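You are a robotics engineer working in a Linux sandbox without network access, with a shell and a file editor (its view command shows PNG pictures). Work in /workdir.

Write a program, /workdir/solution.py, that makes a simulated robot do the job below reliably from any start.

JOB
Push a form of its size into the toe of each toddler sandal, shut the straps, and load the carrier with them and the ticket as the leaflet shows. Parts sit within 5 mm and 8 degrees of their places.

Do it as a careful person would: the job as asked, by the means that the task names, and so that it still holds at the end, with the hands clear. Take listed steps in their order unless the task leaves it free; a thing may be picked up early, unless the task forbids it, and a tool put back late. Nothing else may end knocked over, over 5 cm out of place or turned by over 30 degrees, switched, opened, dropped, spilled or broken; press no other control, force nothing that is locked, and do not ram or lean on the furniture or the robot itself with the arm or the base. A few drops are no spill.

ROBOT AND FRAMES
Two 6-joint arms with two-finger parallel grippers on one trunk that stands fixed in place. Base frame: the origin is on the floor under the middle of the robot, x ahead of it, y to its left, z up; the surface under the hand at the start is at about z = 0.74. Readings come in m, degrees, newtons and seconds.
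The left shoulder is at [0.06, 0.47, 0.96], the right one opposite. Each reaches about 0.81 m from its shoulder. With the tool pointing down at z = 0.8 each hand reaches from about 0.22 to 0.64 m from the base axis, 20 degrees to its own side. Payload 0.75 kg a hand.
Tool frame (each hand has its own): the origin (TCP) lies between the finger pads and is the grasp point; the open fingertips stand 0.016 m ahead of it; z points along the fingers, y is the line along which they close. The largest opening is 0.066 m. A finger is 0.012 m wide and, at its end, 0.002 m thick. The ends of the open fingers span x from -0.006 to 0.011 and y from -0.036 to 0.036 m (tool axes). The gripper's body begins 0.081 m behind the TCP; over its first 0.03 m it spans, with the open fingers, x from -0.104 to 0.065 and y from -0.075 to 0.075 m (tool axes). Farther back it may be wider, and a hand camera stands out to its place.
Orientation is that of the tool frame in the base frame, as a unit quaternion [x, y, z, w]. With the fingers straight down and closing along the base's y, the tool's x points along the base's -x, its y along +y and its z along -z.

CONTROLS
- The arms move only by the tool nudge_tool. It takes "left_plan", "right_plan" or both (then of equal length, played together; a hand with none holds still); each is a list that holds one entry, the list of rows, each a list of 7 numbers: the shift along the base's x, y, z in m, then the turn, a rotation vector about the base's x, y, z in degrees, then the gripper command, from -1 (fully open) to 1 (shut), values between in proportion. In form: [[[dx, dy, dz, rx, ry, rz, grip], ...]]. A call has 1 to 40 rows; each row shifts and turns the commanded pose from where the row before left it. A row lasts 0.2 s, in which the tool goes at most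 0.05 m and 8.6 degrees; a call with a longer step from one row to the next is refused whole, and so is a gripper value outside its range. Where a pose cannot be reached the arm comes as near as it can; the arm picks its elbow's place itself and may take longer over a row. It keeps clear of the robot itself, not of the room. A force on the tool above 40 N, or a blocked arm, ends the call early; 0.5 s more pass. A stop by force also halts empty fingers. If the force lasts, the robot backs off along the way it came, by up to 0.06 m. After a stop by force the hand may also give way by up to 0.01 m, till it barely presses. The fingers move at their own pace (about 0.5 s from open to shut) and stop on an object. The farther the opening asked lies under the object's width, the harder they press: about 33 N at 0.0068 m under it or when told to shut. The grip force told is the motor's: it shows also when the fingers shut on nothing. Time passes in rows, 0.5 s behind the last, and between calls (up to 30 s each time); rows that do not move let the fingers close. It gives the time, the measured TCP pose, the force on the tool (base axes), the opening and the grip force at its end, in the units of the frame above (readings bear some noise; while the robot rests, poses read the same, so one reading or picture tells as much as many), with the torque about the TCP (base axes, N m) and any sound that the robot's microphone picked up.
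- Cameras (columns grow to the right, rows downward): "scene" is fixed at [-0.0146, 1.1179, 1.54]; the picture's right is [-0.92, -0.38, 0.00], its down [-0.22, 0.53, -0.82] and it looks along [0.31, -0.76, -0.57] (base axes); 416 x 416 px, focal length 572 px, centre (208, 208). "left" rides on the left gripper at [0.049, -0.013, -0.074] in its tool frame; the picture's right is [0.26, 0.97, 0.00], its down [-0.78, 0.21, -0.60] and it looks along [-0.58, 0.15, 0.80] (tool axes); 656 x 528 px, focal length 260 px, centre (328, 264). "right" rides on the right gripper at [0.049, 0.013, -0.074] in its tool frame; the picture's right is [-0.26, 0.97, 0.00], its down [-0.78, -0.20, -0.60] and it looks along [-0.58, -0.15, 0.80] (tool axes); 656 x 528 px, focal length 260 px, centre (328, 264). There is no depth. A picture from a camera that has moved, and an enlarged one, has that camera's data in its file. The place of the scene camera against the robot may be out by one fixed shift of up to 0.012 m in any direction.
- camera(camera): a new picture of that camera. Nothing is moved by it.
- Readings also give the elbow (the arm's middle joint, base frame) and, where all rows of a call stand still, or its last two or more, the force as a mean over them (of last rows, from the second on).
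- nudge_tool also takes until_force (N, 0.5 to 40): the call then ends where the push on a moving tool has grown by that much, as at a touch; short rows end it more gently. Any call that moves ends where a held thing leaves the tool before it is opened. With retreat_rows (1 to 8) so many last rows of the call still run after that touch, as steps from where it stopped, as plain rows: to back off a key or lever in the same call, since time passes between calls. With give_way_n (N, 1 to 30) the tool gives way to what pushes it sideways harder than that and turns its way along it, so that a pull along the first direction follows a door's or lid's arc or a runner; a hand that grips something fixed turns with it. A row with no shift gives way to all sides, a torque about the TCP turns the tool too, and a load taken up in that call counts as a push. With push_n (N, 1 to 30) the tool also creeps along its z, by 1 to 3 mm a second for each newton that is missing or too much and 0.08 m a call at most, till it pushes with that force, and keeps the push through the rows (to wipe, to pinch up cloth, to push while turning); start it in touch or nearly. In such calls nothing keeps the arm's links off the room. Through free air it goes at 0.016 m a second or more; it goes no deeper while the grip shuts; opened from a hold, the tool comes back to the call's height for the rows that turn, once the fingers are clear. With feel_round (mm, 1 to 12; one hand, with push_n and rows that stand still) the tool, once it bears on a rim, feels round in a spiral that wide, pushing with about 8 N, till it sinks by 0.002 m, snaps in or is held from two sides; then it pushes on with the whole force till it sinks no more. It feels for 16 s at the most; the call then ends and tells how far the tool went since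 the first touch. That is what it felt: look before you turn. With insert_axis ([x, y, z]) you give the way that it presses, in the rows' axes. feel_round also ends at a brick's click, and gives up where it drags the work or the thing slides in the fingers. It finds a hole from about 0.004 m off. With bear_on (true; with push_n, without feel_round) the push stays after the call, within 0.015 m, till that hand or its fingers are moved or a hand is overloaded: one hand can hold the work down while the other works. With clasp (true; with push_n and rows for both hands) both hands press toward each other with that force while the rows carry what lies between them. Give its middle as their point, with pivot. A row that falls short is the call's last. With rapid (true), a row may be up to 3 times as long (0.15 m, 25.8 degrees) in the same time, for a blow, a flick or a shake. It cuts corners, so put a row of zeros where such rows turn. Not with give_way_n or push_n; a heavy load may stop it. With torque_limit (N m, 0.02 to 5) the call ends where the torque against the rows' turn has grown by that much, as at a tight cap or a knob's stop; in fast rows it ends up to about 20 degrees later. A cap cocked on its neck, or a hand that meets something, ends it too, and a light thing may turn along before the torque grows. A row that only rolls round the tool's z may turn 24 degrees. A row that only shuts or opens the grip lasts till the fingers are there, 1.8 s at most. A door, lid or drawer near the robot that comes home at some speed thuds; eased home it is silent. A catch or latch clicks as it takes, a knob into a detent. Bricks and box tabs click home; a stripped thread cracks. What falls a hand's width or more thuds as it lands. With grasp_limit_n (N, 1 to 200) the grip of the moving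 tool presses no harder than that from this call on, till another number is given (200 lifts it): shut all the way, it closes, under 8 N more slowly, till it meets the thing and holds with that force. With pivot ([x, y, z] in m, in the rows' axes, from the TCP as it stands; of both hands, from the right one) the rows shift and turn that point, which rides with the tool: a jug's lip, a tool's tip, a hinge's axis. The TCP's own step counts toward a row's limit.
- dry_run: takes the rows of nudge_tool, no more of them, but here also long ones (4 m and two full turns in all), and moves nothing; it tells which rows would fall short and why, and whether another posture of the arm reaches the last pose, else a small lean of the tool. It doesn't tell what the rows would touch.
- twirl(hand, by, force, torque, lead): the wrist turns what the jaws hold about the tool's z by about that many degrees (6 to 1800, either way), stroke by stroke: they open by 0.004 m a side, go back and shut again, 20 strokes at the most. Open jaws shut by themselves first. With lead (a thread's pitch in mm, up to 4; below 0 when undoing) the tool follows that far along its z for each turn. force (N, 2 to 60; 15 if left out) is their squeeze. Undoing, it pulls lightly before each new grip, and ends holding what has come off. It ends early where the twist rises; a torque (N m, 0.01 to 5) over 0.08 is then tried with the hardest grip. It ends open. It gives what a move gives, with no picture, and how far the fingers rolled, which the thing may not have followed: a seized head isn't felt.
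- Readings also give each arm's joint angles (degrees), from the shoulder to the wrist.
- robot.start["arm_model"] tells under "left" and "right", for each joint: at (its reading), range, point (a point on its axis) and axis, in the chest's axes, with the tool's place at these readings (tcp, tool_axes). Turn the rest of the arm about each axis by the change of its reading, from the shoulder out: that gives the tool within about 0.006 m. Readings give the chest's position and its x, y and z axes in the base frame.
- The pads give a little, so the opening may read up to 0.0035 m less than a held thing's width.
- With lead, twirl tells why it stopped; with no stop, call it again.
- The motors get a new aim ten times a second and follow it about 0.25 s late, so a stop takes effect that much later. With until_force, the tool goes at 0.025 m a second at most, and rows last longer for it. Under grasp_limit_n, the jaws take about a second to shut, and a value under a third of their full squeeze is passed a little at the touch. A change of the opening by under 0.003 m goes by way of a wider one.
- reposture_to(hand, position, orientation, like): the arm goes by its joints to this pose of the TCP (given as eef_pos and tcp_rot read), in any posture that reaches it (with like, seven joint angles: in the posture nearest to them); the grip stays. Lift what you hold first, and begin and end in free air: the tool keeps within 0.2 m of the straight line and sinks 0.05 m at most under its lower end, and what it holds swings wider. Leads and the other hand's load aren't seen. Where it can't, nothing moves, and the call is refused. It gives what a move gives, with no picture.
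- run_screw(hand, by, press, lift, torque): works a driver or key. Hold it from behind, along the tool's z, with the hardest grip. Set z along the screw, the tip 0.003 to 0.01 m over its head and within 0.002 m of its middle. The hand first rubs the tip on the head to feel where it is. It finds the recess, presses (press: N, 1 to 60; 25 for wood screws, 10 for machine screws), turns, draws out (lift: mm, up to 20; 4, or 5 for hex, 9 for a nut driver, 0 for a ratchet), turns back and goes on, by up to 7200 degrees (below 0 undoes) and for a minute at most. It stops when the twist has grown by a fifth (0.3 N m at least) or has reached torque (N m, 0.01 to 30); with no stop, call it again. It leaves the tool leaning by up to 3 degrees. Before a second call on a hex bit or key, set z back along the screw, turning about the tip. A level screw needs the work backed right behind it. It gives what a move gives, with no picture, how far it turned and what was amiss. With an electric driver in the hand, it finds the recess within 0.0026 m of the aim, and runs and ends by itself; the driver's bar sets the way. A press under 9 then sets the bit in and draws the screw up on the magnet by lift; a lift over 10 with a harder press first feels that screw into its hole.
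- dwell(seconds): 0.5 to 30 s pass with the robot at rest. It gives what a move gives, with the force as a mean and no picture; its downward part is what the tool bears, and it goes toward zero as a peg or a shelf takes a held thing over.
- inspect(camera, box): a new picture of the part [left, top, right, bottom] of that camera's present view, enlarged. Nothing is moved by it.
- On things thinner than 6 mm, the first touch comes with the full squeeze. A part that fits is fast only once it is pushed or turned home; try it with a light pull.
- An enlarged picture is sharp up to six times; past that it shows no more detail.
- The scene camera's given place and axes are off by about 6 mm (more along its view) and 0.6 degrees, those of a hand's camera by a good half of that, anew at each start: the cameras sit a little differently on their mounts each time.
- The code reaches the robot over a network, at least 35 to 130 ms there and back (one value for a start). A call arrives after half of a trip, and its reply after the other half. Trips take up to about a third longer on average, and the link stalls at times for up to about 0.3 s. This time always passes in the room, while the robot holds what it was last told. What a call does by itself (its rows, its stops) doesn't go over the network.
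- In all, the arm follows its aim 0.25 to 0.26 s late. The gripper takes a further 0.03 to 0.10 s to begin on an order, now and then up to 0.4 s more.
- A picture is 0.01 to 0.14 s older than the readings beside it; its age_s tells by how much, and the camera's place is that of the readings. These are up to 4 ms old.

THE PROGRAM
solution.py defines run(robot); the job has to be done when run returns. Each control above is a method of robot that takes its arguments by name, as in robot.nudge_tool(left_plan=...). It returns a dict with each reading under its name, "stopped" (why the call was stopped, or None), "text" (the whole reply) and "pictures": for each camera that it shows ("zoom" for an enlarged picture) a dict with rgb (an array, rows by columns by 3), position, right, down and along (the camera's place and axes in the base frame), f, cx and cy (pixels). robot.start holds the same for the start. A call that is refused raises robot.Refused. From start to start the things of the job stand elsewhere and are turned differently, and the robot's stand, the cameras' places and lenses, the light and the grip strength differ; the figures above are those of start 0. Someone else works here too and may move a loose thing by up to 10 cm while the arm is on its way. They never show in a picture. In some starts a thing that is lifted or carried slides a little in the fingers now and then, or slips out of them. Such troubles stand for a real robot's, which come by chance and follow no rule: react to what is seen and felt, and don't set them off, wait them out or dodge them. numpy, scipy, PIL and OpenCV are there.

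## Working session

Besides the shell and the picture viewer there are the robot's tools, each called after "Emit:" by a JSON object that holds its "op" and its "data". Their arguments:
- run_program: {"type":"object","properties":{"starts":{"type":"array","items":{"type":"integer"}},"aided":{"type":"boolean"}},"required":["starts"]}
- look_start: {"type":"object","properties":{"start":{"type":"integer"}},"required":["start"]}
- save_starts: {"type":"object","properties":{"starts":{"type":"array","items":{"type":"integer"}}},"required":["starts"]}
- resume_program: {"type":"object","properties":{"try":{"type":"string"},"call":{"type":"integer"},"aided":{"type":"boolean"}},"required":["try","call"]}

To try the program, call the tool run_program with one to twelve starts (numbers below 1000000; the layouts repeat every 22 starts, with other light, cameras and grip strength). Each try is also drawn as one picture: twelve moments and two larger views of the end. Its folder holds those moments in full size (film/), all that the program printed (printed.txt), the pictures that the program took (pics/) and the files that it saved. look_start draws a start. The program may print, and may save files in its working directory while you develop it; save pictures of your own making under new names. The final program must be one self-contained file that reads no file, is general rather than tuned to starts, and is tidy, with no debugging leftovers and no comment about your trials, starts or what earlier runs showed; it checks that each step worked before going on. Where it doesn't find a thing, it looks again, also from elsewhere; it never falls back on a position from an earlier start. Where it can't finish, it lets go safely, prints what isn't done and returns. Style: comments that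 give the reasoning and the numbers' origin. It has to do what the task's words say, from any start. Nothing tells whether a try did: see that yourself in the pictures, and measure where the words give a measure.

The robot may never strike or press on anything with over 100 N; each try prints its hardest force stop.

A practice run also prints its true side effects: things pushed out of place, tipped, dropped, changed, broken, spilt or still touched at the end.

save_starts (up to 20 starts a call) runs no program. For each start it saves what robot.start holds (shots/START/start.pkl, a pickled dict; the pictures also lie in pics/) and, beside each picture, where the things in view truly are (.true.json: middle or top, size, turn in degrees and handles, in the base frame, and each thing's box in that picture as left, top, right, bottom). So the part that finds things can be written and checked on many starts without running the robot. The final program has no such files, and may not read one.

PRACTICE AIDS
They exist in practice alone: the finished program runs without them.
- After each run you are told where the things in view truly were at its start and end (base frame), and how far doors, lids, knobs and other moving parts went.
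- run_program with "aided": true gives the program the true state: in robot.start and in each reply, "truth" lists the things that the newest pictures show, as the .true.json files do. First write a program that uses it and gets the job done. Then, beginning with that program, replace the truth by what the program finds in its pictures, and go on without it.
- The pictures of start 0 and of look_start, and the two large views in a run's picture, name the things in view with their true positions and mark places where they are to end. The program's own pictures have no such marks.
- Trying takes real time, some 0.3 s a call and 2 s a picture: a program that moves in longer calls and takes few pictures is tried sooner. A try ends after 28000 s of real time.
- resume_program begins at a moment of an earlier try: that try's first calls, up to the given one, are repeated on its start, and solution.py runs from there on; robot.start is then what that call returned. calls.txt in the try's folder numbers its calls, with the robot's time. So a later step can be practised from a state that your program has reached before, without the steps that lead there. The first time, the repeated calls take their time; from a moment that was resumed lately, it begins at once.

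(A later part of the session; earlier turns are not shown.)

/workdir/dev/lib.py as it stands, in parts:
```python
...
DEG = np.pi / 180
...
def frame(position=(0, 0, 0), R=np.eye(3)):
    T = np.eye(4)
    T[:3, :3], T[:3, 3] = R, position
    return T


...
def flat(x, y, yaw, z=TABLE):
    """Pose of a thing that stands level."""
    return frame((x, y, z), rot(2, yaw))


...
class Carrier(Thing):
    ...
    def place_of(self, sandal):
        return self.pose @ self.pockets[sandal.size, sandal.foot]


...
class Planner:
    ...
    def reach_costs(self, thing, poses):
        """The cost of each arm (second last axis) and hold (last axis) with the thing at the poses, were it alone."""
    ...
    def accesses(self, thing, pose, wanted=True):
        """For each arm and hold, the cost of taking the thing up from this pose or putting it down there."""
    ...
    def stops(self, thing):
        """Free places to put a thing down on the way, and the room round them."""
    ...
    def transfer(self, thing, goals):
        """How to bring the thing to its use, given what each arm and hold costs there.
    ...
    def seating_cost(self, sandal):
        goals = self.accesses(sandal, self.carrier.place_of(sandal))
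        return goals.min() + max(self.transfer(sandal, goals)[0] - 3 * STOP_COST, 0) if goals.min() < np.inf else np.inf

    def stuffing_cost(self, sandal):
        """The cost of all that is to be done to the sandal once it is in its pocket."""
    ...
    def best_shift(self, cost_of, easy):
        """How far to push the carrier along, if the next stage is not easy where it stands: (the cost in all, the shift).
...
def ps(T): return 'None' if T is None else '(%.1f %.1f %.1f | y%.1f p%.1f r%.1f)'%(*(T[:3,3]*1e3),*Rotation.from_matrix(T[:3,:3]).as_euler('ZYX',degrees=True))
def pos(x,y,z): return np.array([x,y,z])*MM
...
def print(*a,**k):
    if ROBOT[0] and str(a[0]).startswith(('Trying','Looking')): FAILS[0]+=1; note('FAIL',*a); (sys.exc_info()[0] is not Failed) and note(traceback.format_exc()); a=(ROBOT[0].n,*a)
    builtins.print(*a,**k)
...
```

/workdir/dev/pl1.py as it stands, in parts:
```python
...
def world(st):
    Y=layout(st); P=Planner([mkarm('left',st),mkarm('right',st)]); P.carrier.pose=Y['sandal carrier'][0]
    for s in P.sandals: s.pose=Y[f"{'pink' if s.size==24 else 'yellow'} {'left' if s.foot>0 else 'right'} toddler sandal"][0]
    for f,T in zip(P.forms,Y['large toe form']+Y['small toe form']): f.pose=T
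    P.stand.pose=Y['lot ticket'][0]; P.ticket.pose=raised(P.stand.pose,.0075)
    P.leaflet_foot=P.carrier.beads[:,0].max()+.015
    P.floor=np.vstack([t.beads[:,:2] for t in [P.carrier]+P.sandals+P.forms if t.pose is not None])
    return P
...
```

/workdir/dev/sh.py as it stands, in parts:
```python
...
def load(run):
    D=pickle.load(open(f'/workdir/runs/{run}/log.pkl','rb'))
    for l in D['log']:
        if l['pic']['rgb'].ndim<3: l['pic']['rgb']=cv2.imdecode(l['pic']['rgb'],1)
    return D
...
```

```bash
cd /workdir && cat src/p8_cell.py
```

```text
# ---------------------------------------------------------------- looking and getting about

# Heading, lean and side tilt (degrees, for the left hand) of the calibration views: spread so that every joint differs.
CALIBRATION_VIEWS = [(0, 10, -20), (-90, 10, 10), (170, -30, 0), (90, -10, -25), (-30, -15, 0)]
# Places (x, y, lean) for the left hand. The fingers hide much of the lower half of the picture, so it
# takes three lookouts to see one half of the table; the other three are for a second look.
LOOKOUTS = [(0.42, 0.09, 14), (0.32, 0.24, 2), (0.42, 0.38, 14)]
OTHER_LOOKOUTS = [(0.47, 0.22, 25), (0.36, 0.5, 8), (0.28, 0.06, 0)]
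SIDE_BY_SIDE = [(0.53, -0.37, -0.77), (0.53, 0.37, -0.77)]      # lines of sight: 35 degrees to each side, 50 down
PARKED = (0.28, 0.46, 0)
SEEN, CONFIRMED = 0.75, 0.45    # scores of refine() for a thing about, and just, where it is expected


def high_pose(arm, x, y, lean):
    return frame((x, y * arm.side, TABLE + 0.35), pointing(0, lean * DEG))


class Cell(Planner):
    """The two arms with their cameras, and what they have seen."""

    def __init__(self, robot):
        super().__init__([Arm(robot, "left"), Arm(robot, "right")])
        self.robot, self.active = robot, None
        self.held, self.hold = None, None       # what the active hand holds, and the tool's pose in that thing's frame

    def look(self, arm, target=None, radius=None):
        """A picture of the hand's whole view, or of `radius` round the target."""
        if target is None:
            return View(arm, self.robot.camera(camera=arm.name)["pictures"][arm.name], True)
        wide = self.robot.start["pictures"][arm.name]
        size = np.array(wide["rgb"].shape[1::-1])
        local = apply(inv(arm.camera_pose(arm.joints)), target)
        half = size / 2 * np.clip(1.15 * radius / local[2] * wide["f"] / (size[1] / 2), 1 / 6, 1)
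        centre = np.clip(local[:2] / local[2] * wide["f"] + (wide["cx"], wide["cy"]), half, size - half)
        corners = [int(value) for value in np.r_[centre - half, centre + half]]
        return View(arm, self.robot.inspect(camera=arm.name, box=corners)["pictures"]["zoom"], False)

    def travel(self, arm, goal):
        """Bring the hand to the goal. One arm works at a time; the other waits at its own side."""
        if self.active not in (None, arm):
            self.park()
        self.active = arm
        if self.held:
            path = self.carrying_route(arm, self.held, self.hold, goal)
        else:
            path = self.route(arm, hand(arm.opening), arm.goal, goal, self.obstacles(), CLEAR_HEIGHT, 0.02)
        if not path:
            raise Failed(f"there is no free way for the {arm.name} arm")
        arm.follow(path)

    def park(self):
        if self.active:
            self.travel(self.active, high_pose(self.active, *PARKED))
            self.active = None

    def open_up(self, arm):
        """Lift the empty hand clear of everything and open it fully, which frees the camera's view."""
        if arm is self.active and hand(FULL_OPENING).lowest(arm.goal) < TABLE + CLEAR_HEIGHT:
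            arm.move(*self.overhead(arm, hand(FULL_OPENING), arm.goal, CLEAR_HEIGHT))
        if arm.grip > -1:
            arm.set_opening(FULL_OPENING, grasp_limit_n=200)

    def look_round(self, arm, target, directions, radius=None):
        """Pictures of the target, taken as nearly along the directions as the arm can."""
        self.open_up(arm)
        poses, sights = (np.concatenate(found) for found in zip(*(self.viewpoints(arm, target, far) for far in (0.24, 0.29, 0.36))))
        if not len(poses):
            raise Failed(f"the {arm.name} hand finds no place to look from")
        costs, views = 4 * np.linalg.norm(poses[:, :3, 3] - target, axis=1), []
        for direction in directions:
            way = np.abs(arm.solve(poses) - arm.wanted).max(axis=1)
            best = np.argmin(costs + np.arccos(np.clip(sights @ unit(direction), -1, 1)) + 0.15 * way)
            self.travel(arm, poses[best])
            views.append(self.look(arm, *((target, radius) if radius else ())))
            costs += np.maximum(30 * DEG - np.arccos(np.clip(sights @ sights[best], -1, 1)), 0) * 2       # the next from elsewhere
        return views

    def in_front(self, thing):
        """The parts of the things that may hide this one. The ticket stands above all but the block that holds it."""
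        if thing is self.ticket:
            return Holder().at(thing.pose).placed
        return [part for other in self.things if other not in (thing, self.carrier) and gap(other.pose, thing.pose)[0] < thing.radius + 0.15
                for part in other.placed]

    # -- calibration

    def first_sighting(self, arm):
        for place in [LOOKOUTS[0], (0.42, 0.02, 22), (0.36, 0.02, 5), (0.45, 0.2, 20)]:
            arm.swing(high_pose(arm, *place))
            view = self.look(arm)
            carrier = rough_carrier_pose(view)
            if carrier is None:
                continue
            if self.carrier.pose is not None and abs(wrap(yaw_of(carrier) - yaw_of(self.carrier.pose))) > np.pi / 2:
                carrier = carrier @ HALF_TURN
            fit = fit_plate(view, carrier, (25, 12, 6, 3, 2))
            if fit:
                return view, carrier, fit
        raise Failed("the carrier is not to be seen")

    def calibrate(self):
        """The hands lie degrees off their readings. The carrier's outline, seen from all round, tells by how much."""
        sightings, places, views = [], [], []
        for arm in self.arms:
            arm.errors[:] = 0
            arm.set_opening(FULL_OPENING)
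            arm.swing(high_pose(arm, *PARKED))
        for arm in self.arms:
            view, carrier, fit = self.first_sighting(arm)
            places = places or [carrier]
            sightings.append((arm, view.joints, 0, *fit))
            misfit, used = adjust(self.arms, sightings, places), 0
            for heading, lean, side in CALIBRATION_VIEWS:
                self.carrier.pose = places[0]
                self.leaflet_foot = self.carrier.beads[:, 0].max() + 0.015
                wish = frame(R=pointing(heading * arm.side * DEG, lean * DEG, side * arm.side * DEG))
                options = [(gap(T, wish)[1] + 2 * aside, T) for aside in (0, 0.06, 0.12) for T in self.viewpoints(
                    arm, places[0][:3, 3] + (0, aside * arm.side, 0), 0.3, (heading + np.arange(-40, 41, 20)) * arm.side)[0]]
                if not options:
                    continue
                arm.swing(min(options, key=lambda option: option[0])[1])
                close = self.look(arm)
                fit = fit_plate(close, places[0], (30, 15, 8, 4, 2))
                if fit:
                    views.append(close)
                    sightings.append((arm, close.joints, 0, *fit))
                    misfit, used = adjust(self.arms, sightings, places), used + 1
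            arm.swing(high_pose(arm, *PARKED))
            if used < 4 or misfit.max() > 4:
                raise Failed("the views of the carrier do not agree")
        # The plate's outline is the same either way round; the white ticket holder tells which it is.
        rim = self.carrier.at(np.eye(4)).holder_beads[:, :3]
        for view in views:
            view.pose = view.arm.camera_pose(view.joints)
        self.carrier.pose = max(places[0], places[0] @ HALF_TURN,
                                key=lambda T: is_table(self.carrier.at(T).colours_in(views, rim)).mean())

    # -- finding things

    def track_carrier(self, views, reaches=(8, 4, 2)):
        """Follow the carrier, and its load with it, to where the views show it."""
        carrier, fits = self.carrier, []
        views = sorted(views, key=lambda view: -shown(view, carrier))[:3]
        for slack in 0, 0.03, 0.12:
            with self.supposing():
                if slack:
                    guesses = [carrier.at(carrier.pose @ frame(R=rot(2, turn * slack))) for turn in np.linspace(-6, 6, 21)]
                    self.move_carrier(search(views, guesses, slack)[0][1].pose)
                for rounds in (14, 8, 4), reaches:       # the load, which hides part of the plate, moves along in between
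                    pose, share, length = fit_outline(views, carrier, rounds, hiding=self.in_front(carrier))
                    self.move_carrier(pose)
            fits.append((share * (length > 0.25), pose))
            if fits[-1][0] > 0.75:      # its long sides alone, which fit anywhere along it, give up to 0.6
                break
        share, pose = max(fits, key=lambda fit: fit[0])
        if share < 0.45:
            raise Failed("the carrier is not where it was")
        self.move_carrier(pose)

    def candidates(self, kinds, place, views):
        """What may stand at the place, by the three best views of it: (score, thing), the best first."""
        guess = kinds[0].at(flat(*place, 0, self.support(place) + kinds[0].rest))
        views = best_views(views, guess)[:3]
        options = identify(views, kinds, guess.pose) if views else []
        for _, thing in list(options):
            if isinstance(thing, Form) and tilt_of(thing.pose) < DEG and gap(self.laid(thing).pose, thing.pose)[0] > MM:
                options.append(refine(views, self.laid(refine(views, self.laid(thing))[1])))
        return sorted(options, key=lambda option: -option[0])

    def find(self, wanted, views):
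        """Give each of the wanted things, which are alike in colour, its place; None where there is none for it.

        Returns the places that deserve a closer look.
        """
        kinds, places, spots = list({thing.name: thing for thing in wanted}.values()), [], []
        loaded = [apply(sandal.pose, sandal.parts[0]) for sandal in self.sandals
                  if sandal in self.load or sandal.form and sandal.pose is not None and sandal not in wanted]
        for view in views:
            for place in blobs(view, kinds[0]):
                if all(np.linalg.norm(place - other) > 0.03 for other in places) and not any(within(sole, place, 0) for sole in loaded):
                    places.append(place)
        found = [self.candidates(kinds, place, views) for place in places]
        for options in sorted(filter(None, found), key=lambda options: -options[0][0]):
            if all(gap(options[0][1].pose, other[0][1].pose)[0] > 0.04 for other in spots):
                spots.append(options)
        best = [[max((option for option in options if option[1].name == thing.name), key=lambda option: option[0], default=(0, thing))
                 for options in spots] for thing in wanted]
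        enough, farthest = kinds[0].found, self.leaflet_foot + kinds[0].beyond
        scores = np.array([[score and score - 5 * max(seen.pose[0, 3] - farthest, 0) for score, seen in row] for row in best])
        for thing in wanted:
            thing.pose = None
        for row, column in zip(*linear_sum_assignment(scores, maximize=True)):
            if scores[row, column] > enough:
                wanted[row].pose = best[row][column][1].pose
        lacking = any(thing.pose is None for thing in wanted)
        return [apply(seen.pose, seen.middle) for (score, seen), *_ in spots if seen.pose[0, 3] < farthest + 0.1
                and (lacking and 0.4 < score < enough + 0.15 or score > enough and tilt_of(seen.pose) > 40 * DEG)][:3]

    def nearest_arm(self, point):
        return min(self.arms, key=lambda arm: np.linalg.norm(arm.shoulder - point) - 0.12 * (arm is self.active))

    def check_carrier(self, arm):
        views = self.look_round(arm, self.carrier.pose[:3, 3], [(0.3, 0, -1)])
        self.track_carrier(views)
        return views

    def check_load(self, views):
        """Strike from the load the sandals that the views do not show in their places. From above, the ticket is a mere line."""
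        for sandal in self.sandals:
            if sandal in self.load and (near := best_views(views, sandal)[:2]):
                score, seen = refine(near, sandal, hiding=self.in_front(sandal))
                if score < CONFIRMED or gap(seen.pose, sandal.pose)[0] > 0.008:
                    self.load.remove(sandal)

    def survey(self):
        """Look over the whole table and find all that is not in its place on the carrier."""
        groups, views = [self.sandals[:2], self.sandals[2:], self.forms, [self.ticket]], []
        for lookouts in LOOKOUTS, OTHER_LOOKOUTS:
            for arm in sorted(self.arms, key=lambda arm: arm is not self.active):
                self.open_up(arm)
                for place in lookouts:
                    self.travel(arm, high_pose(arm, *place))
                    views.append(self.look(arm))
            if lookouts is LOOKOUTS:
                self.track_carrier(views, (14, 8))
                self.check_load(views + self.check_carrier(self.nearest_arm(self.carrier.pose[:3, 3])))
                groups = [[thing for thing in group if thing not in self.load] for group in groups]
            for group in filter(None, groups):
                if doubtful := self.find(group, views):
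                    for place in doubtful:
                        with contextlib.suppress(Failed):
                            views += self.look_round(self.nearest_arm(place), place, SIDE_BY_SIDE, group[0].radius + 0.05)
                    self.find(group, views)
            groups = [group for group in groups if any(thing.pose is None for thing in group)]
            if not groups:
                break
        if self.ticket.pose is not None and self.support(self.ticket.pose[:3, 3]) == TABLE:
            self.stand.pose = raised(self.ticket.pose, -Ticket.rest)
        if self.floor is None:
            self.floor = np.vstack([thing.beads for thing in self.things if thing not in (self.stand, self.ticket)])
```

```bash
cd /workdir && cat dev/pl5.py; cat dev/lay3.py | head -40; ls shots | tr '\n' ' '; sed -n 1,215p src/p6_things.py
```

```text
from pl1 import *
import cProfile,pstats
P=world(15)
for i,s in enumerate(P.sandals[:2]):
    s.pose=P.carrier.place_of(s); P.load.append(s)
P.sandals[0].strap=0; s=P.sandals[1]; G=P.insertions(P.forms[0],s)
for f in P.forms[:2]:
    picks=P.accesses(f,f.pose); print(ps(f.pose),picks.min(axis=1),np.isfinite(picks).sum(axis=1),G.min(axis=1))
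    pr=cProfile.Profile(); pr.enable(); r=P.transfer(f,G); pr.disable(); print(r[0],ps(r[3]))
pstats.Stats(pr).sort_stats('cumtime').print_stats(12)
print([ps(f.pose) for f in P.forms],ps(P.carrier.pose))
from lay import *
for st in range(22):
    Y=layout(st); C=Y['sandal carrier'][0]; A=[mkarm('left',st),mkarm('right',st)]; out=[]
    for n,(x,y,k) in POCK.items():
        foot=1 if n[-1]=='L' else -1; T=C@frame(pos(x,y,7)); r=''
        for a in A:
            ok=[l for l in range(-40,61,5) if any(all(a.solve(T@tip_pose(pos(xx,0,z),rot(0,-foot*15*DEG)@pointing(fl*np.pi,(-l if fl else l)*DEG))) is not None for xx,z in((0,18),(-20,70))) for fl in(0,1))]
            r+=a.name[0].upper()+('%3d..%3d'%(min(ok),max(ok)) if ok else '    -   ')+' '
        out.append(r)
    print('%2d'%st,'%.2f %5.2f %4.0f'%(C[0,3],C[1,3],yaw_of(C)/DEG),' | '.join(out))
0 1 10 11 12 13 14 15 16 17 18 19 2 20 21 3 4 5 6 7 8 9 

# ---------------------------------------------------------------- room to move

TIP_EDGE = mm((-4, 0, 16), (8, 0, 16))


class Solid:
    """A union of convex parts, kept as their face planes."""

    def __init__(self, parts=()):
        self.corners, self.faces = np.vstack([np.zeros((0, 3)), *parts]), []
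        for part in parts:
            planes = ConvexHull(part).equations
            alike = np.triu(planes[:, :3] @ planes[:, :3].T > 0.997, 1).any(axis=0)
            self.faces.append(planes[~alike].astype(np.float32))

    def joined(self, other, pose):
        both = Solid()
        both.corners = np.vstack([self.corners, apply(pose, other.corners)])
        both.faces = self.faces + [(planes @ inv(pose)).astype(np.float32) for planes in other.faces]
        return both

    def lowest(self, poses):
        poses = np.asarray(poses)
        return (poses[..., 2, :3] @ self.corners.T).min(axis=-1) + poses[..., 2, 3]

    def room(self, poses, beads, enough=0.03):
        """At each pose, the distance to the nearest of the beads (x, y, z, radius), up to `enough`."""
        shape, poses = np.shape(poses)[:-2], np.reshape(poses, (-1, 4, 4))
        room = np.full(len(poses), enough)
        low, high = self.corners.min(axis=0) - enough, self.corners.max(axis=0) + enough
        for first in range(0, len(poses), 50):
            some = poses[first:first + 50]
            local = ((beads[:, :3] - some[:, None, :3, 3]) @ some[:, :3, :3]).astype(np.float32)
            which, bead = np.nonzero(np.all((local > low) & (local < high), axis=-1))
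            points = np.vstack([local[which, bead].T, np.ones(len(bead), np.float32)])
            distances = np.min([(planes @ points).max(axis=0) for planes in self.faces], axis=0)
            np.minimum.at(room, first + which, distances - beads[bead, 3])
        return room.reshape(shape)


@functools.lru_cache(None)
def hand_solid(opening_mm):
    fingers = finger_parts(opening_mm * MM)
    return Solid([piece for finger in fingers for piece in (finger[:8], finger[4:])] + HAND_BODY)


def hand(opening):
    return hand_solid(round(opening / MM))


BODY = Solid(HAND_BODY)


def beads(line, radius, step):
    """Balls (x, y, z, radius) strung along a polyline."""
    points = resample(np.asarray(line, float), step, closed=False)
    return np.c_[points, np.full(len(points), radius)]


def ring(half_x, half_y, z):
    return [(x * half_x, y * half_y, z) for x, y in [(1, 1), (-1, 1), (-1, -1), (1, -1), (1, 1)]]


def tips_at(point, R):
    """The tool's pose with the lower corner of the fingertips' edge at the point; near upright, its middle."""
    share = np.clip(0.5 - 3 * R[2, 0], 0, 1)
    return frame(point - R @ (TIP_EDGE[0] + share * (TIP_EDGE[1] - TIP_EDGE[0])), R)


def leaning(lean, turned):
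    """The tips swung toward +x by `lean`, with the hand's camera facing +x or, if `turned`, -x."""
    return pointing(np.pi, -lean) if turned else pointing(0, lean)


def awkwardness(lean, turned):
    """A hand is best tilted some 20 degrees with its camera underneath: the long bracket is then out of the way."""
    return abs((-lean if turned else lean) - 20 * DEG) / (40 * DEG)


# ---------------------------------------------------------------- things

class Thing:
    """Something on the table: its outline, beads that fill it for clearances, and the holds it offers.

    A hold is a tool pose in the thing's frame. `colours` tests for the thing and for its background.
    `pale` and `deep` are points that look whitish and that do not; they tell its two ends apart.
    """
    name, pose, parts, own_beads, colours, pale, deep = "", None, (), None, None, None, None
    holds, hold_costs = None, None
    play = np.r_[3 * MM, 1 * MM, 3 * MM, 0.06, 0.15, 0.1]       # how it may shift and turn between the pads (tool axes)
    freedom = ON_TABLE      # how it may be off in the last look before it is taken
    rest = 0.0      # the height of its origin above what it stands on
    stances = [np.eye(4)]       # the ways in which it may stand
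    haul_cost = 1   # of carrying it a metre to a stop
    reaches = 9, 6, 4, 2        # how far (mm) its edges are sought in the rounds of a fit
    found = 0.85    # a score of identify(); things score above 1, and patches of like colour mostly under 0.75
    beyond = 0.0    # how far it may stand past the leaflet's foot; the spare forms lie back there

    def offer(self, holds):
        """Of these (hold, cost), keep those in which the hand's body is well off the table."""
        self.holds, self.hold_costs = map(np.array, zip(*(entry for entry in holds if BODY.lowest(entry[0]) > 8 * MM)))

    @property
    def beads(self):
        return np.c_[apply(self.pose, self.own_beads[:, :3]), self.own_beads[:, 3]]

    @property
    def outlines(self):
        """Sets of convex parts whose silhouettes show, each with the tests for the colours inside and outside."""
        return [(self.parts, self.colours)]

    @property
    def bulk(self):
        return self.parts

    @property
    def placed(self):
        return [apply(self.pose, part) for part in self.bulk]

    @property
    def middle(self):
        corners = np.vstack(self.parts)
        return (corners.min(axis=0) + corners.max(axis=0)) / 2

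    @property
    def radius(self):
        return np.linalg.norm(np.vstack(self.bulk) - self.middle, axis=1).max()

    def solid(self):
        return Solid(self.bulk)

    def squeeze(self, hold):
        return self.grip_force

    def tire_of(self, hold):
        """A hold is only needed again if it has failed, so the next try should lean toward another."""
        self.hold_costs = self.hold_costs + 0.7 * np.all(self.holds == hold, axis=(1, 2))

    def colours_in(self, views, points):
        return np.vstack([view.colours_at(apply(self.pose, points)) for view in views])

    def evidence(self, views):
        """What speaks for this pose besides the silhouette."""
        if self.pale is None:
            return 0
        pale, deep = (self.colours_in(views, points).min(axis=1) for points in (self.pale, self.deep))
        return 0.4 * (pale.mean() - deep.mean()) if len(pale) and len(deep) else 0

    def at(self, pose):
        moved = copy.copy(self)
        moved.pose = pose
        return moved


WALL_PINCHES = [(2.62, 15), (1.7, 33)]     # places along COLLAR, and the angle at which the wall lies between the pads


class Sandal(Thing):
    approach_opening, grip_force, held_opening = 0.026, 200, (0.002, 0.009)
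    play = np.r_[2 * MM, 1 * MM, 2 * MM, 0.02, 0.04, 0.06]

    def __init__(self, size, foot, pose=None):
        self.size, self.foot, self.pose, self.scale = size, foot, pose, SCALE[size]
        self.name = f"sandal {size} {'L' if foot > 0 else 'R'}"
        self.parts, self.strap = sandal_parts(size, foot), STRAP_OPEN
        # On the carrier, the open strap of a right sandal leans on the left one.
        self.strap_rest, self.strap_stop = (STRAP_OPEN, 125 * DEG) if foot > 0 else (92 * DEG, 96 * DEG)
        self.form = None                            # the form in it, with its pose in the sandal's frame
        self.stuffed = self.latched = False         # whether its form is known to be home, and its strap to have caught
        self.colours = SANDAL_COLOUR[size], is_ground
        collar = COLLAR(np.linspace(-3, 3, 25))
        seam = at_height(collar * (1.113, 0.98, 1) + (4.1, 0, 0), 16.6)
        arch = rounded(0, 180, 25, 3.65, 2.2)
        lines = [beads(collar, 3, 4), beads([collar[0], seam[0]], 3, 3), beads([collar[-1], seam[-1]], 3, 3),
                 beads((2 * collar + seam) / 3, 1.5, 7), beads((collar + 2 * seam) / 3, 1.5, 7),
                 beads([(-80, 0, 36), (-92, 0, 43)], 6, 5),                                     # pull tab
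                 *[beads([(0, y, 19), (18, y, 19)], 2.5, 4) for y in (-35, 35)],                # hinge and catch
                 beads(np.c_[np.full(25, VAMP_EDGE + 1), arch * (34, 37.5) + (0, 13.6)], 1.7, 3)]
        self.pale = collar * self.scale * MM
        self.deep = np.vstack([box((-40, -20, 0), (-12, 12), [FOOTBED]), box((62, 68), (-12, 0, 12), [32])]) * self.scale * MM
        sole, toe = self.parts[:2]
        self.piping = [(self.pale[k:k + 3, None] + 3 * self.scale * MM * BALL).reshape(-1, 3) for k in range(0, 24, 2)]
        self.piping += strips(toe.reshape(-1, 13, 3), 2)
        self.body_beads = np.vstack([np.vstack(lines) * self.scale * MM,
                                     np.c_[np.vstack([sole[30:90], toe[:-13:2]]), np.zeros(132)]])
        # One finger inside the heel wall and one outside, 16 mm down from its edge: a thin wall between
        # flat pads can take the full squeeze, and neither strap nor toe is covered.
        # The pads' middle is 2 mm toward the camera. With the camera behind the heel, it sees more of the sandal.
        holds = []
        for (place, heading), side, lean, turned in itertools.product(WALL_PINCHES, (1, -1), np.arange(-50, 51, 10) * DEG, (0, 1)):
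            pinched = frame(COLLAR(-side * place) * self.scale * MM - mm(0, 0, 8), rot(2, side * heading * DEG) @ leaning(lean, turned))
            holds.append((pinched @ frame(mm(-2, 0, -7)), awkwardness(lean, turned) + 1.5 * (place < 2) + 2 * turned))
        self.offer(holds)

    @property
    def own_beads(self):
        line = strap_points(self.size, self.foot, self.strap, np.vstack([STRAP_LINE, STRAP_TAB]))
        return np.vstack([self.body_beads] + [beads(line + mm(x * self.scale, 0, 0), 1.5 * MM, 4 * MM) for x in (-9.5, 0, 9.5)])

    @property
    def form_home(self):
        return self.pose @ frame(mm(FORM_HOME, 0, FOOTBED) * self.scale)

    @property
    def form_errors(self):
        """How far its form is short of home, off its axis, and turned."""
        x, y, _ = self.form.pose[:3, 3]
        return np.array([FORM_HOME * self.scale * MM - x, y, yaw_of(self.form.pose)])

    @property
    def form_aim(self):
        """The offset and turn to aim at: as the strap catches, the form's rear slides some 2 mm toward the hinge."""
```

```bash
cd /workdir && cat dev/pl1.py; cat dev/lay.py | head -30; sed -n 1,110p src/p2_arm.py; sed -n 250,257p src/p7_plan.py; cat runs/064_start237/calls.txt | sed -n '1,3p;60,75p' | cut -c1-200
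```

```text
import sys; sys.path.insert(0,'/workdir/dev'); sys.path.insert(0,'/workdir')
from lib import *
import json,glob,time
class Rb: pass
def mkarm(name,st=8):
    r=Rb(); r.start=pickle.load(open(f'/workdir/shots/{st%22}/start.pkl','rb')); return Arm(r,name)
def layout(st):
    th={}
    for f in glob.glob(f'/workdir/shots/{st}/pics/*.true.json'):
        for t in json.load(open(f))['things']: th[(t['name'],tuple(t['centre']))]=t
    out={}
    for (n,_),t in sorted(th.items()):
        if 'yaw' not in t: continue
        T=flat(t['centre'][0],t['centre'][1],(t['yaw']+90)*DEG)
        if 'toddler sandal' in n and 'strap' not in n: T=T@frame(pos(7*(1 if 'pink' in n else .895),0,0))
        out.setdefault(n,[]).append(T)
    return out
def world(st):
    Y=layout(st); P=Planner([mkarm('left',st),mkarm('right',st)]); P.carrier.pose=Y['sandal carrier'][0]
    for s in P.sandals: s.pose=Y[f"{'pink' if s.size==24 else 'yellow'} {'left' if s.foot>0 else 'right'} toddler sandal"][0]
    for f,T in zip(P.forms,Y['large toe form']+Y['small toe form']): f.pose=T
    P.stand.pose=Y['lot ticket'][0]; P.ticket.pose=raised(P.stand.pose,.0075)
    P.leaflet_foot=P.carrier.beads[:,0].max()+.015
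    P.floor=np.vstack([t.beads[:,:2] for t in [P.carrier]+P.sandals+P.forms if t.pose is not None])
    return P
def carry(P,th,goals):
    out=''
    for _ in range(3):
        c,arm,hold,stop=P.transfer(th,goals); out+=' %s%.1f'%(arm.name[0],c)+('L%d%s'%(round(np.arctan2(hold[0,2],-hold[2,2])/DEG),'t'*int(hold[0,0]>0)) if isinstance(th,Form) else '')
        if stop is None: return out
        out+='>(%.2f %.2f%s)'%(stop[0,3],stop[1,3],'p' if tilt_of(stop)>.1 else 'c'*int(stop[2,3]>.745)); th.pose=stop
    return out+'!!'
def shift(P,f,easy):
    out=''
    c,d=P.best_shift(f,easy)
    if c>easy+3:
        e,*plan=P.draw_plan()
        with P.supposing():
            if e<c: P.move_carrier(plan[-1]); e+=P.best_shift(f,easy)[0]
        if e<c:
            P.homes.setdefault(P.carrier,P.carrier.pose); P.move_carrier(plan[-1]); out+=' DRAW by %s to %s'%(plan[1].name[7:],ps(plan[-1])[:14]); c,d=P.best_shift(f,easy)
    if d:
        P.homes.setdefault(P.carrier,P.carrier.pose)
        for t in P.in_the_way(P.pushed_pose(d)):
            e,_,_,t.pose=P.aside_plan(t,d); out+=' ASIDE %s %.1f %s'%(t.name,e,ps(t.pose)[:14])
        P.move_carrier(P.pushed_pose(d)); out+=' SHIFT %.0f->%.1f'%(d*1e3,f())
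    return out
def ticket(P):
    line='ticket %.1f'%P.ticket_plan()[0]
    for _ in range(2):
        if P.best_shift(P.ticket_cost,4)[0]>9 and (plan:=P.stand_plan()):
            P.homes.setdefault(P.stand,P.stand.pose); line+=' %s -> %s'%(plan[0].name,ps(plan[3])); P.stand.pose=plan[3]; P.ticket.pose=raised(plan[3],.0075)
    line+=shift(P,P.ticket_cost,4); c,a,h,_=P.ticket_plan()
    return line+' => %.1f %s back %.0f'%(c,ps(h),1e3*Job.way_home(P))
if __name__=='__main__':
  for st in map(int,sys.argv[1:]):
    P=world(st); t=time.time()
    for s in P.sandals:
        c0=P.seating_cost(s); line='%2d %s %4.1f'%(st,s.name[7:],c0)
        if c0>3: line+=shift(P,lambda:P.seating_cost(s)+min(P.stuffing_cost(s),25),6)
        line+=carry(P,s,P.accesses(s,P.carrier.place_of(s))); s.pose=P.carrier.place_of(s); s.strap=s.strap_rest; P.load.append(s)
        line+=' | %.1f'%P.stuffing_cost(s)+shift(P,lambda:P.stuffing_cost(s),6.5)
        F=[f for f in P.forms if f.size==s.size and f not in P.load and f.pose is not None] or [Form(s.size,flat(.33,0,0))]; G=P.insertions(F[0],s)
        f=min(F,key=lambda f:P.transfer(f,G)[0]); line+=' | ins%.1f'%G.min()+carry(P,f,G)
        if f in P.forms: P.forms.remove(f)
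        s.form=f.at(frame(mm(-11,-4*s.foot,FOOTBED*s.scale))); line+=shift(P,lambda:P.pushing_cost(s),7)+' push%.1f'%P.pushing_cost(s)
        line+=' strap%.1f'%P.strap_stroke(s)[0]; s.strap=0
        print(line,flush=True)
    print('%2d'%st,ticket(P),'%.0fs'%(time.time()-t),flush=True)
from fr4 import *
import json,glob
def layout(st):
    th={}
    for f in glob.glob(f'/workdir/shots/{st}/pics/*.true.json'):
        for t in json.load(open(f))['things']: th[(t['name'],tuple(t['centre']))]=t
    out={}
    for (n,_),t in sorted(th.items()):
        if 'yaw' not in t: continue
        T=flat(t['centre'][0],t['centre'][1],(t['yaw']+90)*DEG)
        if 'toddler sandal' in n and 'strap' not in n: T=T@frame(pos(7*(1 if 'pink' in n else .895),0,0))
        out.setdefault(n,[]).append(T)
    return out
POCK={'24L':(-12,157.5,1),'24R':(-12,45.5,1),'21L':(-20.2,-58,.895),'21R':(-20.2,-158.5,.895)}
if __name__=='__main__':
  for st in range(22):
    Y=layout(st); C=Y['sandal carrier'][0]; A=[mkarm('left',st),mkarm('right',st)]
    def minlean(T,p,hd=0):
        r=''
        for a in A:
            ok=[l for l in range(-40,91,5) if a.solve(T@tip_pose(p,pointing(hd,l*DEG))) is not None]
            r+=a.name[0].upper()+('%3d'%min(ok) if ok else '  -')+' '
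        return r
    hd=0 if abs(yaw_of(C))<1.5 else np.pi
    print('%2d'%st,A[0].shoulder.round(3),' | '.join(n+' '+minlean(C@frame(pos(x,y,7)),pos(0,0,18),hd) for n,(x,y,k) in POCK.items()),'| hold',minlean(C,pos(88.7,-111,70),hd),'| tick',minlean(Y['lot ticket'][0],pos(0,0,65)))


# ---------------------------------------------------------------- the arms

# Link sizes, worked out from robot.start["arm_model"]; the upper arm is cranked.
UPPER_ARM, CRANK, FOREARM, HAND = 0.30585, 11.23 * DEG, 0.3, 0.1997
JOINTS = [0, 1, 3, 4, 5, 6]         # the third of the seven readings is a dummy
# Working range of the joints: some degrees inside their stops, and away from the straight
# elbow and the straight wrist, where small steps of the tool need large ones of the joints.
JOINT_LOW = np.array([-120, -60, 22, -150, 10, -168]) * DEG
JOINT_HIGH = np.array([120, 68, 145, 150, 120, 168]) * DEG
# Expected size of the errors that calibration solves for, in the order of Arm.errors:
# joint zeros, camera shift and turn on its mount, shift and tilt of the arm's foot.
ERROR_SIZES = np.r_[np.array([1.5, 1.5, 1.5, 4, 2, 2]) * DEG, [4 * MM] * 3, [0.4 * DEG] * 3,
                    [5 * MM] * 3, [0.4 * DEG] * 2]
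# The joints are soft: they sag under the arm's weight (per N m) and stick inside a band
# (at no load, and per N m). Measured by stepping each joint to and fro in free air.
SAG = np.array([0, 0.17, 0.095, 0.65, 0.35, 0]) * DEG
STICK = np.array([0.2, 0.6, 0.57, 0.1, 0.22, 0.28]) * DEG
STICK_PER_LOAD = np.array([0, 0.085, 0, 0, 0, 0]) * DEG
SCATTER = np.repeat([0.8 * MM, 0.2 * DEG], 3)       # of the tool's pose, when all that is made up for
ROW_SHIFT, ROW_TURN = 0.049, 8.4 * DEG      # just inside what one row may do
FULL_OPENING = 0.066
# The hand behind the fingers (mm, tool axes), measured in pictures of one hand taken by the other:
# rail, camera, camera bracket, motor, wrist. Each is grown by 4 mm, since it swings more than the tips do.
HAND_BODY = [box((x0 - 4, x1 + 4), (-y - 4, y + 4), (4 - near, -4 - far)) * MM for x0, x1, y, near, far in [
    (-30, 22, 75, 68, 90), (22, 66, 25, 62, 100), (-120, -42, 25, 92, 145), (-42, 28, 32, 90, 200), (-45, 45, 45, 160, 245)]]
# The robot keeps its hands off its own platform; dry runs put that limit at x = 0.172 and z = 0.84.
PLATFORM_FRONT, PLATFORM_TOP = 0.178, 0.848
HAND_PROBES = np.unique(np.vstack([(part[:, None] + part).reshape(-1, 3) / 2 for part in HAND_BODY[:3]]), axis=0)


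class Arm:
    """One arm: calibrated kinematics, and moves that make up for sag and friction.

    Poses are true tool poses in the table's frame; joint angles are as the motors read them.
    """

    def __init__(self, robot, name):
        self.robot, self.name, self.reply = robot, name, robot.start
        self.side = 1 if name == "left" else -1
        model = robot.start["arm_model"][name]
        self.shoulder = np.add(robot.start["chest position"], model["point"][1])
        self.errors = np.zeros(len(ERROR_SIZES))
        self.joints = np.array(model["at"])[JOINTS] * DEG
        self.mount = inv(self.ideal_pose(self.joints)) @ stated_camera_pose(robot.start["pictures"][name])
        self.wanted = self.joints.copy()
        self.command = self.ideal_pose(self.joints - SAG * self.weight_torques(self.joints))
        self.slack = np.zeros(6)            # the side of its friction band that each joint is on, -1 to 1
        self.stick = STICK.copy()
        # Covariance of the errors of the two things that are learnt on the way: command and stick.
        self.doubt = np.diag(np.r_[5 * SCATTER, [0.1 * DEG] * 6] ** 2)
        self.grip = -1.0
        self.clicks = 0                     # heard during this arm's moves
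        self.whites = []                    # the table's colour in this hand's pictures

    # -- kinematics

    def links(self, q):
        """Elbow, wrist and the orientations of shoulder, forearm, wrist and tool."""
        s = -self.side
        turret = rot(2, s * q[0])
        elbow = self.shoulder + UPPER_ARM * turret @ rot(1, q[1] + CRANK)[:, 2]
        forearm = turret @ rot(1, q[1] + q[2]) @ rot(2, s * q[3])
        tool = forearm @ rot(1, q[4]) @ rot(2, s * q[5])
        return elbow, elbow + FOREARM * forearm[:, 2], turret, forearm, tool

    def ideal_pose(self, q):
        _, wrist, _, _, tool = self.links(q)
        return frame(wrist + HAND * tool[:, 2], tool)

    def ideal_joints(self, T):
        """Inverse of ideal_pose with the elbow up, for a pose or an array of them; NaN when out of reach."""
        s = -self.side
        x, y, z = np.moveaxis(T[..., :3, 3] - HAND * T[..., :3, 2] - self.shoulder, -1, 0)
        cosine = (x * x + y * y + z * z - UPPER_ARM ** 2 - FOREARM ** 2) / (2 * UPPER_ARM * FOREARM)
        bend, azimuth = np.arccos(np.where(np.abs(cosine) <= 1, cosine, np.nan)), np.arctan2(y, x)
        upper = np.arctan2(np.hypot(x, y), z) - np.arctan2(FOREARM * np.sin(bend), UPPER_ARM + FOREARM * cosine)
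        ca, sa, cp, sp = np.cos(azimuth), np.sin(azimuth), np.cos(upper + bend), np.sin(upper + bend)
        forearm = np.array([[ca * cp, sa * cp, -sp], [-sa, ca, 0 * ca], [ca * sp, sa * sp, cp]])
        M = np.einsum("ij...,...jk->ik...", forearm, T[..., :3, :3])
        return np.stack([s * azimuth, upper - CRANK, bend + CRANK, s * np.arctan2(M[1, 2], M[0, 2]),
                         np.arccos(np.clip(M[2, 2], -1, 1)), s * np.arctan2(M[2, 1], -M[2, 0])], axis=-1)

    def foot(self, errors):
        tilt = exp_rot([errors[15], errors[16], 0])
        return frame(self.shoulder + errors[12:15] - tilt @ self.shoulder, tilt)

    def tool_pose(self, q, errors=None):
        errors = self.errors if errors is None else errors
        return self.foot(errors) @ self.ideal_pose(q + errors[:6])

    def camera_mount(self, errors=None):
        errors = self.errors if errors is None else errors
        return frame(self.mount[:3, 3] + errors[6:9], exp_rot(errors[9:12]) @ self.mount[:3, :3])

    def camera_pose(self, q, errors=None):
        return self.tool_pose(q, errors) @ self.camera_mount(errors)

    def solve(self, poses):
        """Joint readings that put the tool at the poses."""
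        return self.ideal_joints(inv(self.foot(self.errors)) @ poses) - self.errors[:6]

    def margin(self, poses):
        """How far the joints are inside their working range at the poses; negative outside it.

        Near the platform, 2 mm of room count as a degree.
        """
        poses = np.asarray(poses)
        q = self.solve(poses)
        points = spread_out(inv(self.carrier.pose) @ poses, sole)
        borne = np.all(np.abs(points) < PLATE_HALF - 0.005, axis=-1)
        for other in self.sandals:
            borne &= ~within(apply(Carrier.pockets[other.size, other.foot], other.parts[0][::2]), points, 0.006)
        reaches = np.where(borne[..., None], sole[:, :2] @ rounded(0, 330, 12, 2).T, 0)
        return reaches.max(axis=1).min(axis=1) > 0.02

    def best_stop(self, thing, picks, goals, limit=np.inf, barred=None):
1 1.2 s nudge_tool
2 9.8 s nudge_tool
3 15.1 s nudge_tool
60 218.9 s nudge_tool
61 219.0 s camera
62 224.2 s nudge_tool
63 232.7 s nudge_tool
64 236.3 s nudge_tool
65 236.3 s camera
66 243.3 s nudge_tool
67 243.4 s camera
68 247.8 s nudge_tool
69 247.8 s camera
70 253.1 s nudge_tool
71 261.7 s nudge_tool
72 264.4 s nudge_tool
73 264.5 s camera
74 284.4 s nudge_tool
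75 290.0 s nudge_tool
```

```bash
cd /workdir && export OMP_NUM_THREADS=1 && cat src/p*.py dev/devlib.py > dev/lib.py && cat > dev/pl6.py <<'E'
from pl1 import *
def T(x,y,yaw,sc=0): return flat(x,y,(yaw+90)*DEG)@frame(pos(7*sc,0,0))
P=world(17)
print('floor hull',P.floor.min(0),P.floor.max(0), 'shoulder',P.arms[0].shoulder)
for cy in (-.161,-.112):
    P.carrier.pose=T(.6,cy,-90); s=P.sandals[0]
    print(ps(P.carrier.pose),ps(s.pose))
    g=P.accesses(s,P.carrier.place_of(s)); p=P.accesses(s,s.pose)
    print(' goals',g.min(1),np.isfinite(g).sum(1),'picks',p.min(1),np.isfinite(p).sum(1),'transfer',P.transfer(s,g)[0],ps(P.transfer(s,g)[3]), 'seating',P.seating_cost(s))
    st,room=P.stops(s); there=P.reach_costs(s,st); ok=np.isfinite((p+there).min((1,2)))&np.isfinite((there+g).min((1,2)))
    print(' stops',len(st),'both',ok.sum(),[ps(x) for x in st[ok][:8]])
    print(' best shift',P.best_shift(lambda:P.seating_cost(s)+min(P.stuffing_cost(s),25),6))
print('--- 238')
P=world(18); P.carrier.pose=T(.535,-.008,-94); s=P.sandals[0]; s.pose=P.carrier.place_of(s); s.strap=0; P.load.append(s)
s=P.sandals[1]; s.pose=T(.686,.367,16,1); print(ps(s.pose),P.leaflet_foot)
g=P.accesses(s,P.carrier.place_of(s)); p=P.accesses(s,s.pose)
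print(' goals',g.min(1),np.isfinite(g).sum(1),'picks',p.min(1),np.isfinite(p).sum(1),'transfer',P.transfer(s,g)[0],ps(P.transfer(s,g)[3]))
E
cd dev && python3 pl6.py; python3 pl1.py 17 18; sed -n 110,122p ../src/p2_arm.py
```

```text
floor hull [ 0.2953 -0.5759] [0.707  0.2945] shoulder [0.0599 0.4698 0.9599]
(600.0 -161.0 740.0 | y0.0 p0.0 r0.0) (377.2 -418.8 740.0 | y27.0 p0.0 r0.0)
 goals [inf inf] [0 0] picks [   inf 0.3415] [ 0 27] transfer inf None seating inf
 stops 455 both 0 []
 best shift (np.float64(29.95364239671203), np.float64(0.05))
(600.0 -112.0 740.0 | y0.0 p0.0 r0.0) (377.2 -418.8 740.0 | y27.0 p0.0 r0.0)
 goals [0.3527    inf] [2 0] picks [   inf 0.3415] [ 0 27] transfer 14.057679210615188 (540.8 -50.4 752.0 | y-30.0 p0.0 r0.0) seating 5.410398155240843
 stops 454 both 1 ['(540.8 -50.4 752.0 | y-30.0 p0.0 r0.0)']
 best shift (np.float64(27.022864410072984), 0)
--- 238
(684.1 373.7 740.0 | y106.0 p0.0 r0.0) 0.6733857769143273
 goals [0.1453    inf] [15  0] picks [inf inf] [0 0] transfer inf None
17 24 L  inf SHIFT 50->27.7 r14.0>(0.54 -0.05c) l7.5 | 22.4 | ins17.6 l22.0L-30t>(0.39 0.05) l18.1L45 push7.4 strap2.0
17 24 R  0.2 l7.1>(0.42 0.03) r0.3 | 11.5 DRAW by 24 L to (579.0 -111.0  | ins5.4 r10.3L-35t>(0.47 -0.22p) r5.8L20 push2.3 strap0.8
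17 21 L  0.2 r0.4 | 9.4 | ins7.1 r14.6L30 push3.8 strap0.6
17 21 R  0.2 l4.3>(0.34 -0.13) r0.4 | 10.9 | ins7.6 r16.3L15 push4.0 strap0.2
17 ticket 0.4 => 0.4 (0.0 0.0 62.0 | y180.0 p40.0 r180.0) back -51 97s
18 24 L  0.1 r3.9>(0.47 0.00c) l0.3 | 5.6 | ins4.2 l9.4L-30t>(0.42 0.08p) l4.8L20 push1.5 strap0.3
18 24 R  0.1 l0.4 | 19.5 ASIDE form 21 5.8 (540.0 400.0 7 SHIFT 100->7.0 | ins5.2 l13.3L25>(0.42 0.08p) l5.6L20 push1.5 strap0.6
18 21 L  0.2 r4.2>(0.47 0.03c) l0.4 | 9.3 | ins6.7 r13.6L-35t>(0.41 -0.04p) l8.2L20 push4.4 strap0.5
18 21 R  0.2 l4.7>(0.37 0.10) r0.5 | 10.8 | ins7.7 l19.6L-20t>(0.42 0.01p) r9.1L20 push4.7 strap0.7
18 ticket inf SHIFT -100->1.7 => 0.6 (0.0 0.0 62.0 | y180.0 p40.0 r180.0) back 0 115s
        q = self.solve(poses)
        margin = np.array(np.nan_to_num(np.minimum(q - JOINT_LOW, JOINT_HIGH - q).min(axis=-1), nan=-1.0))
        near = (margin > -5 * DEG) & (poses[..., 0, 3] < PLATFORM_FRONT + 0.2)
        x, z = (poses[near][:, k, :3] @ HAND_PROBES.T + poses[near][:, k, 3:] for k in (0, 2))
        margin[near] = np.minimum(margin[near], np.maximum(x - PLATFORM_FRONT, z - PLATFORM_TOP).min(axis=1) / (2 * MM) * DEG)
        return margin

    def weight_torques(self, q):
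        """Gravity's torque on each joint, from rough link masses (the scale is absorbed in SAG)."""
        elbow, wrist, turret, forearm, tool = self.links(q)
        hand = (0.9, wrist + tool @ (-0.01, 0, 0.09))
        lower = (0.75, elbow + 0.6 * (wrist - elbow))
        upper = (0.8, self.shoulder + 0.7 * (elbow - self.shoulder))
```

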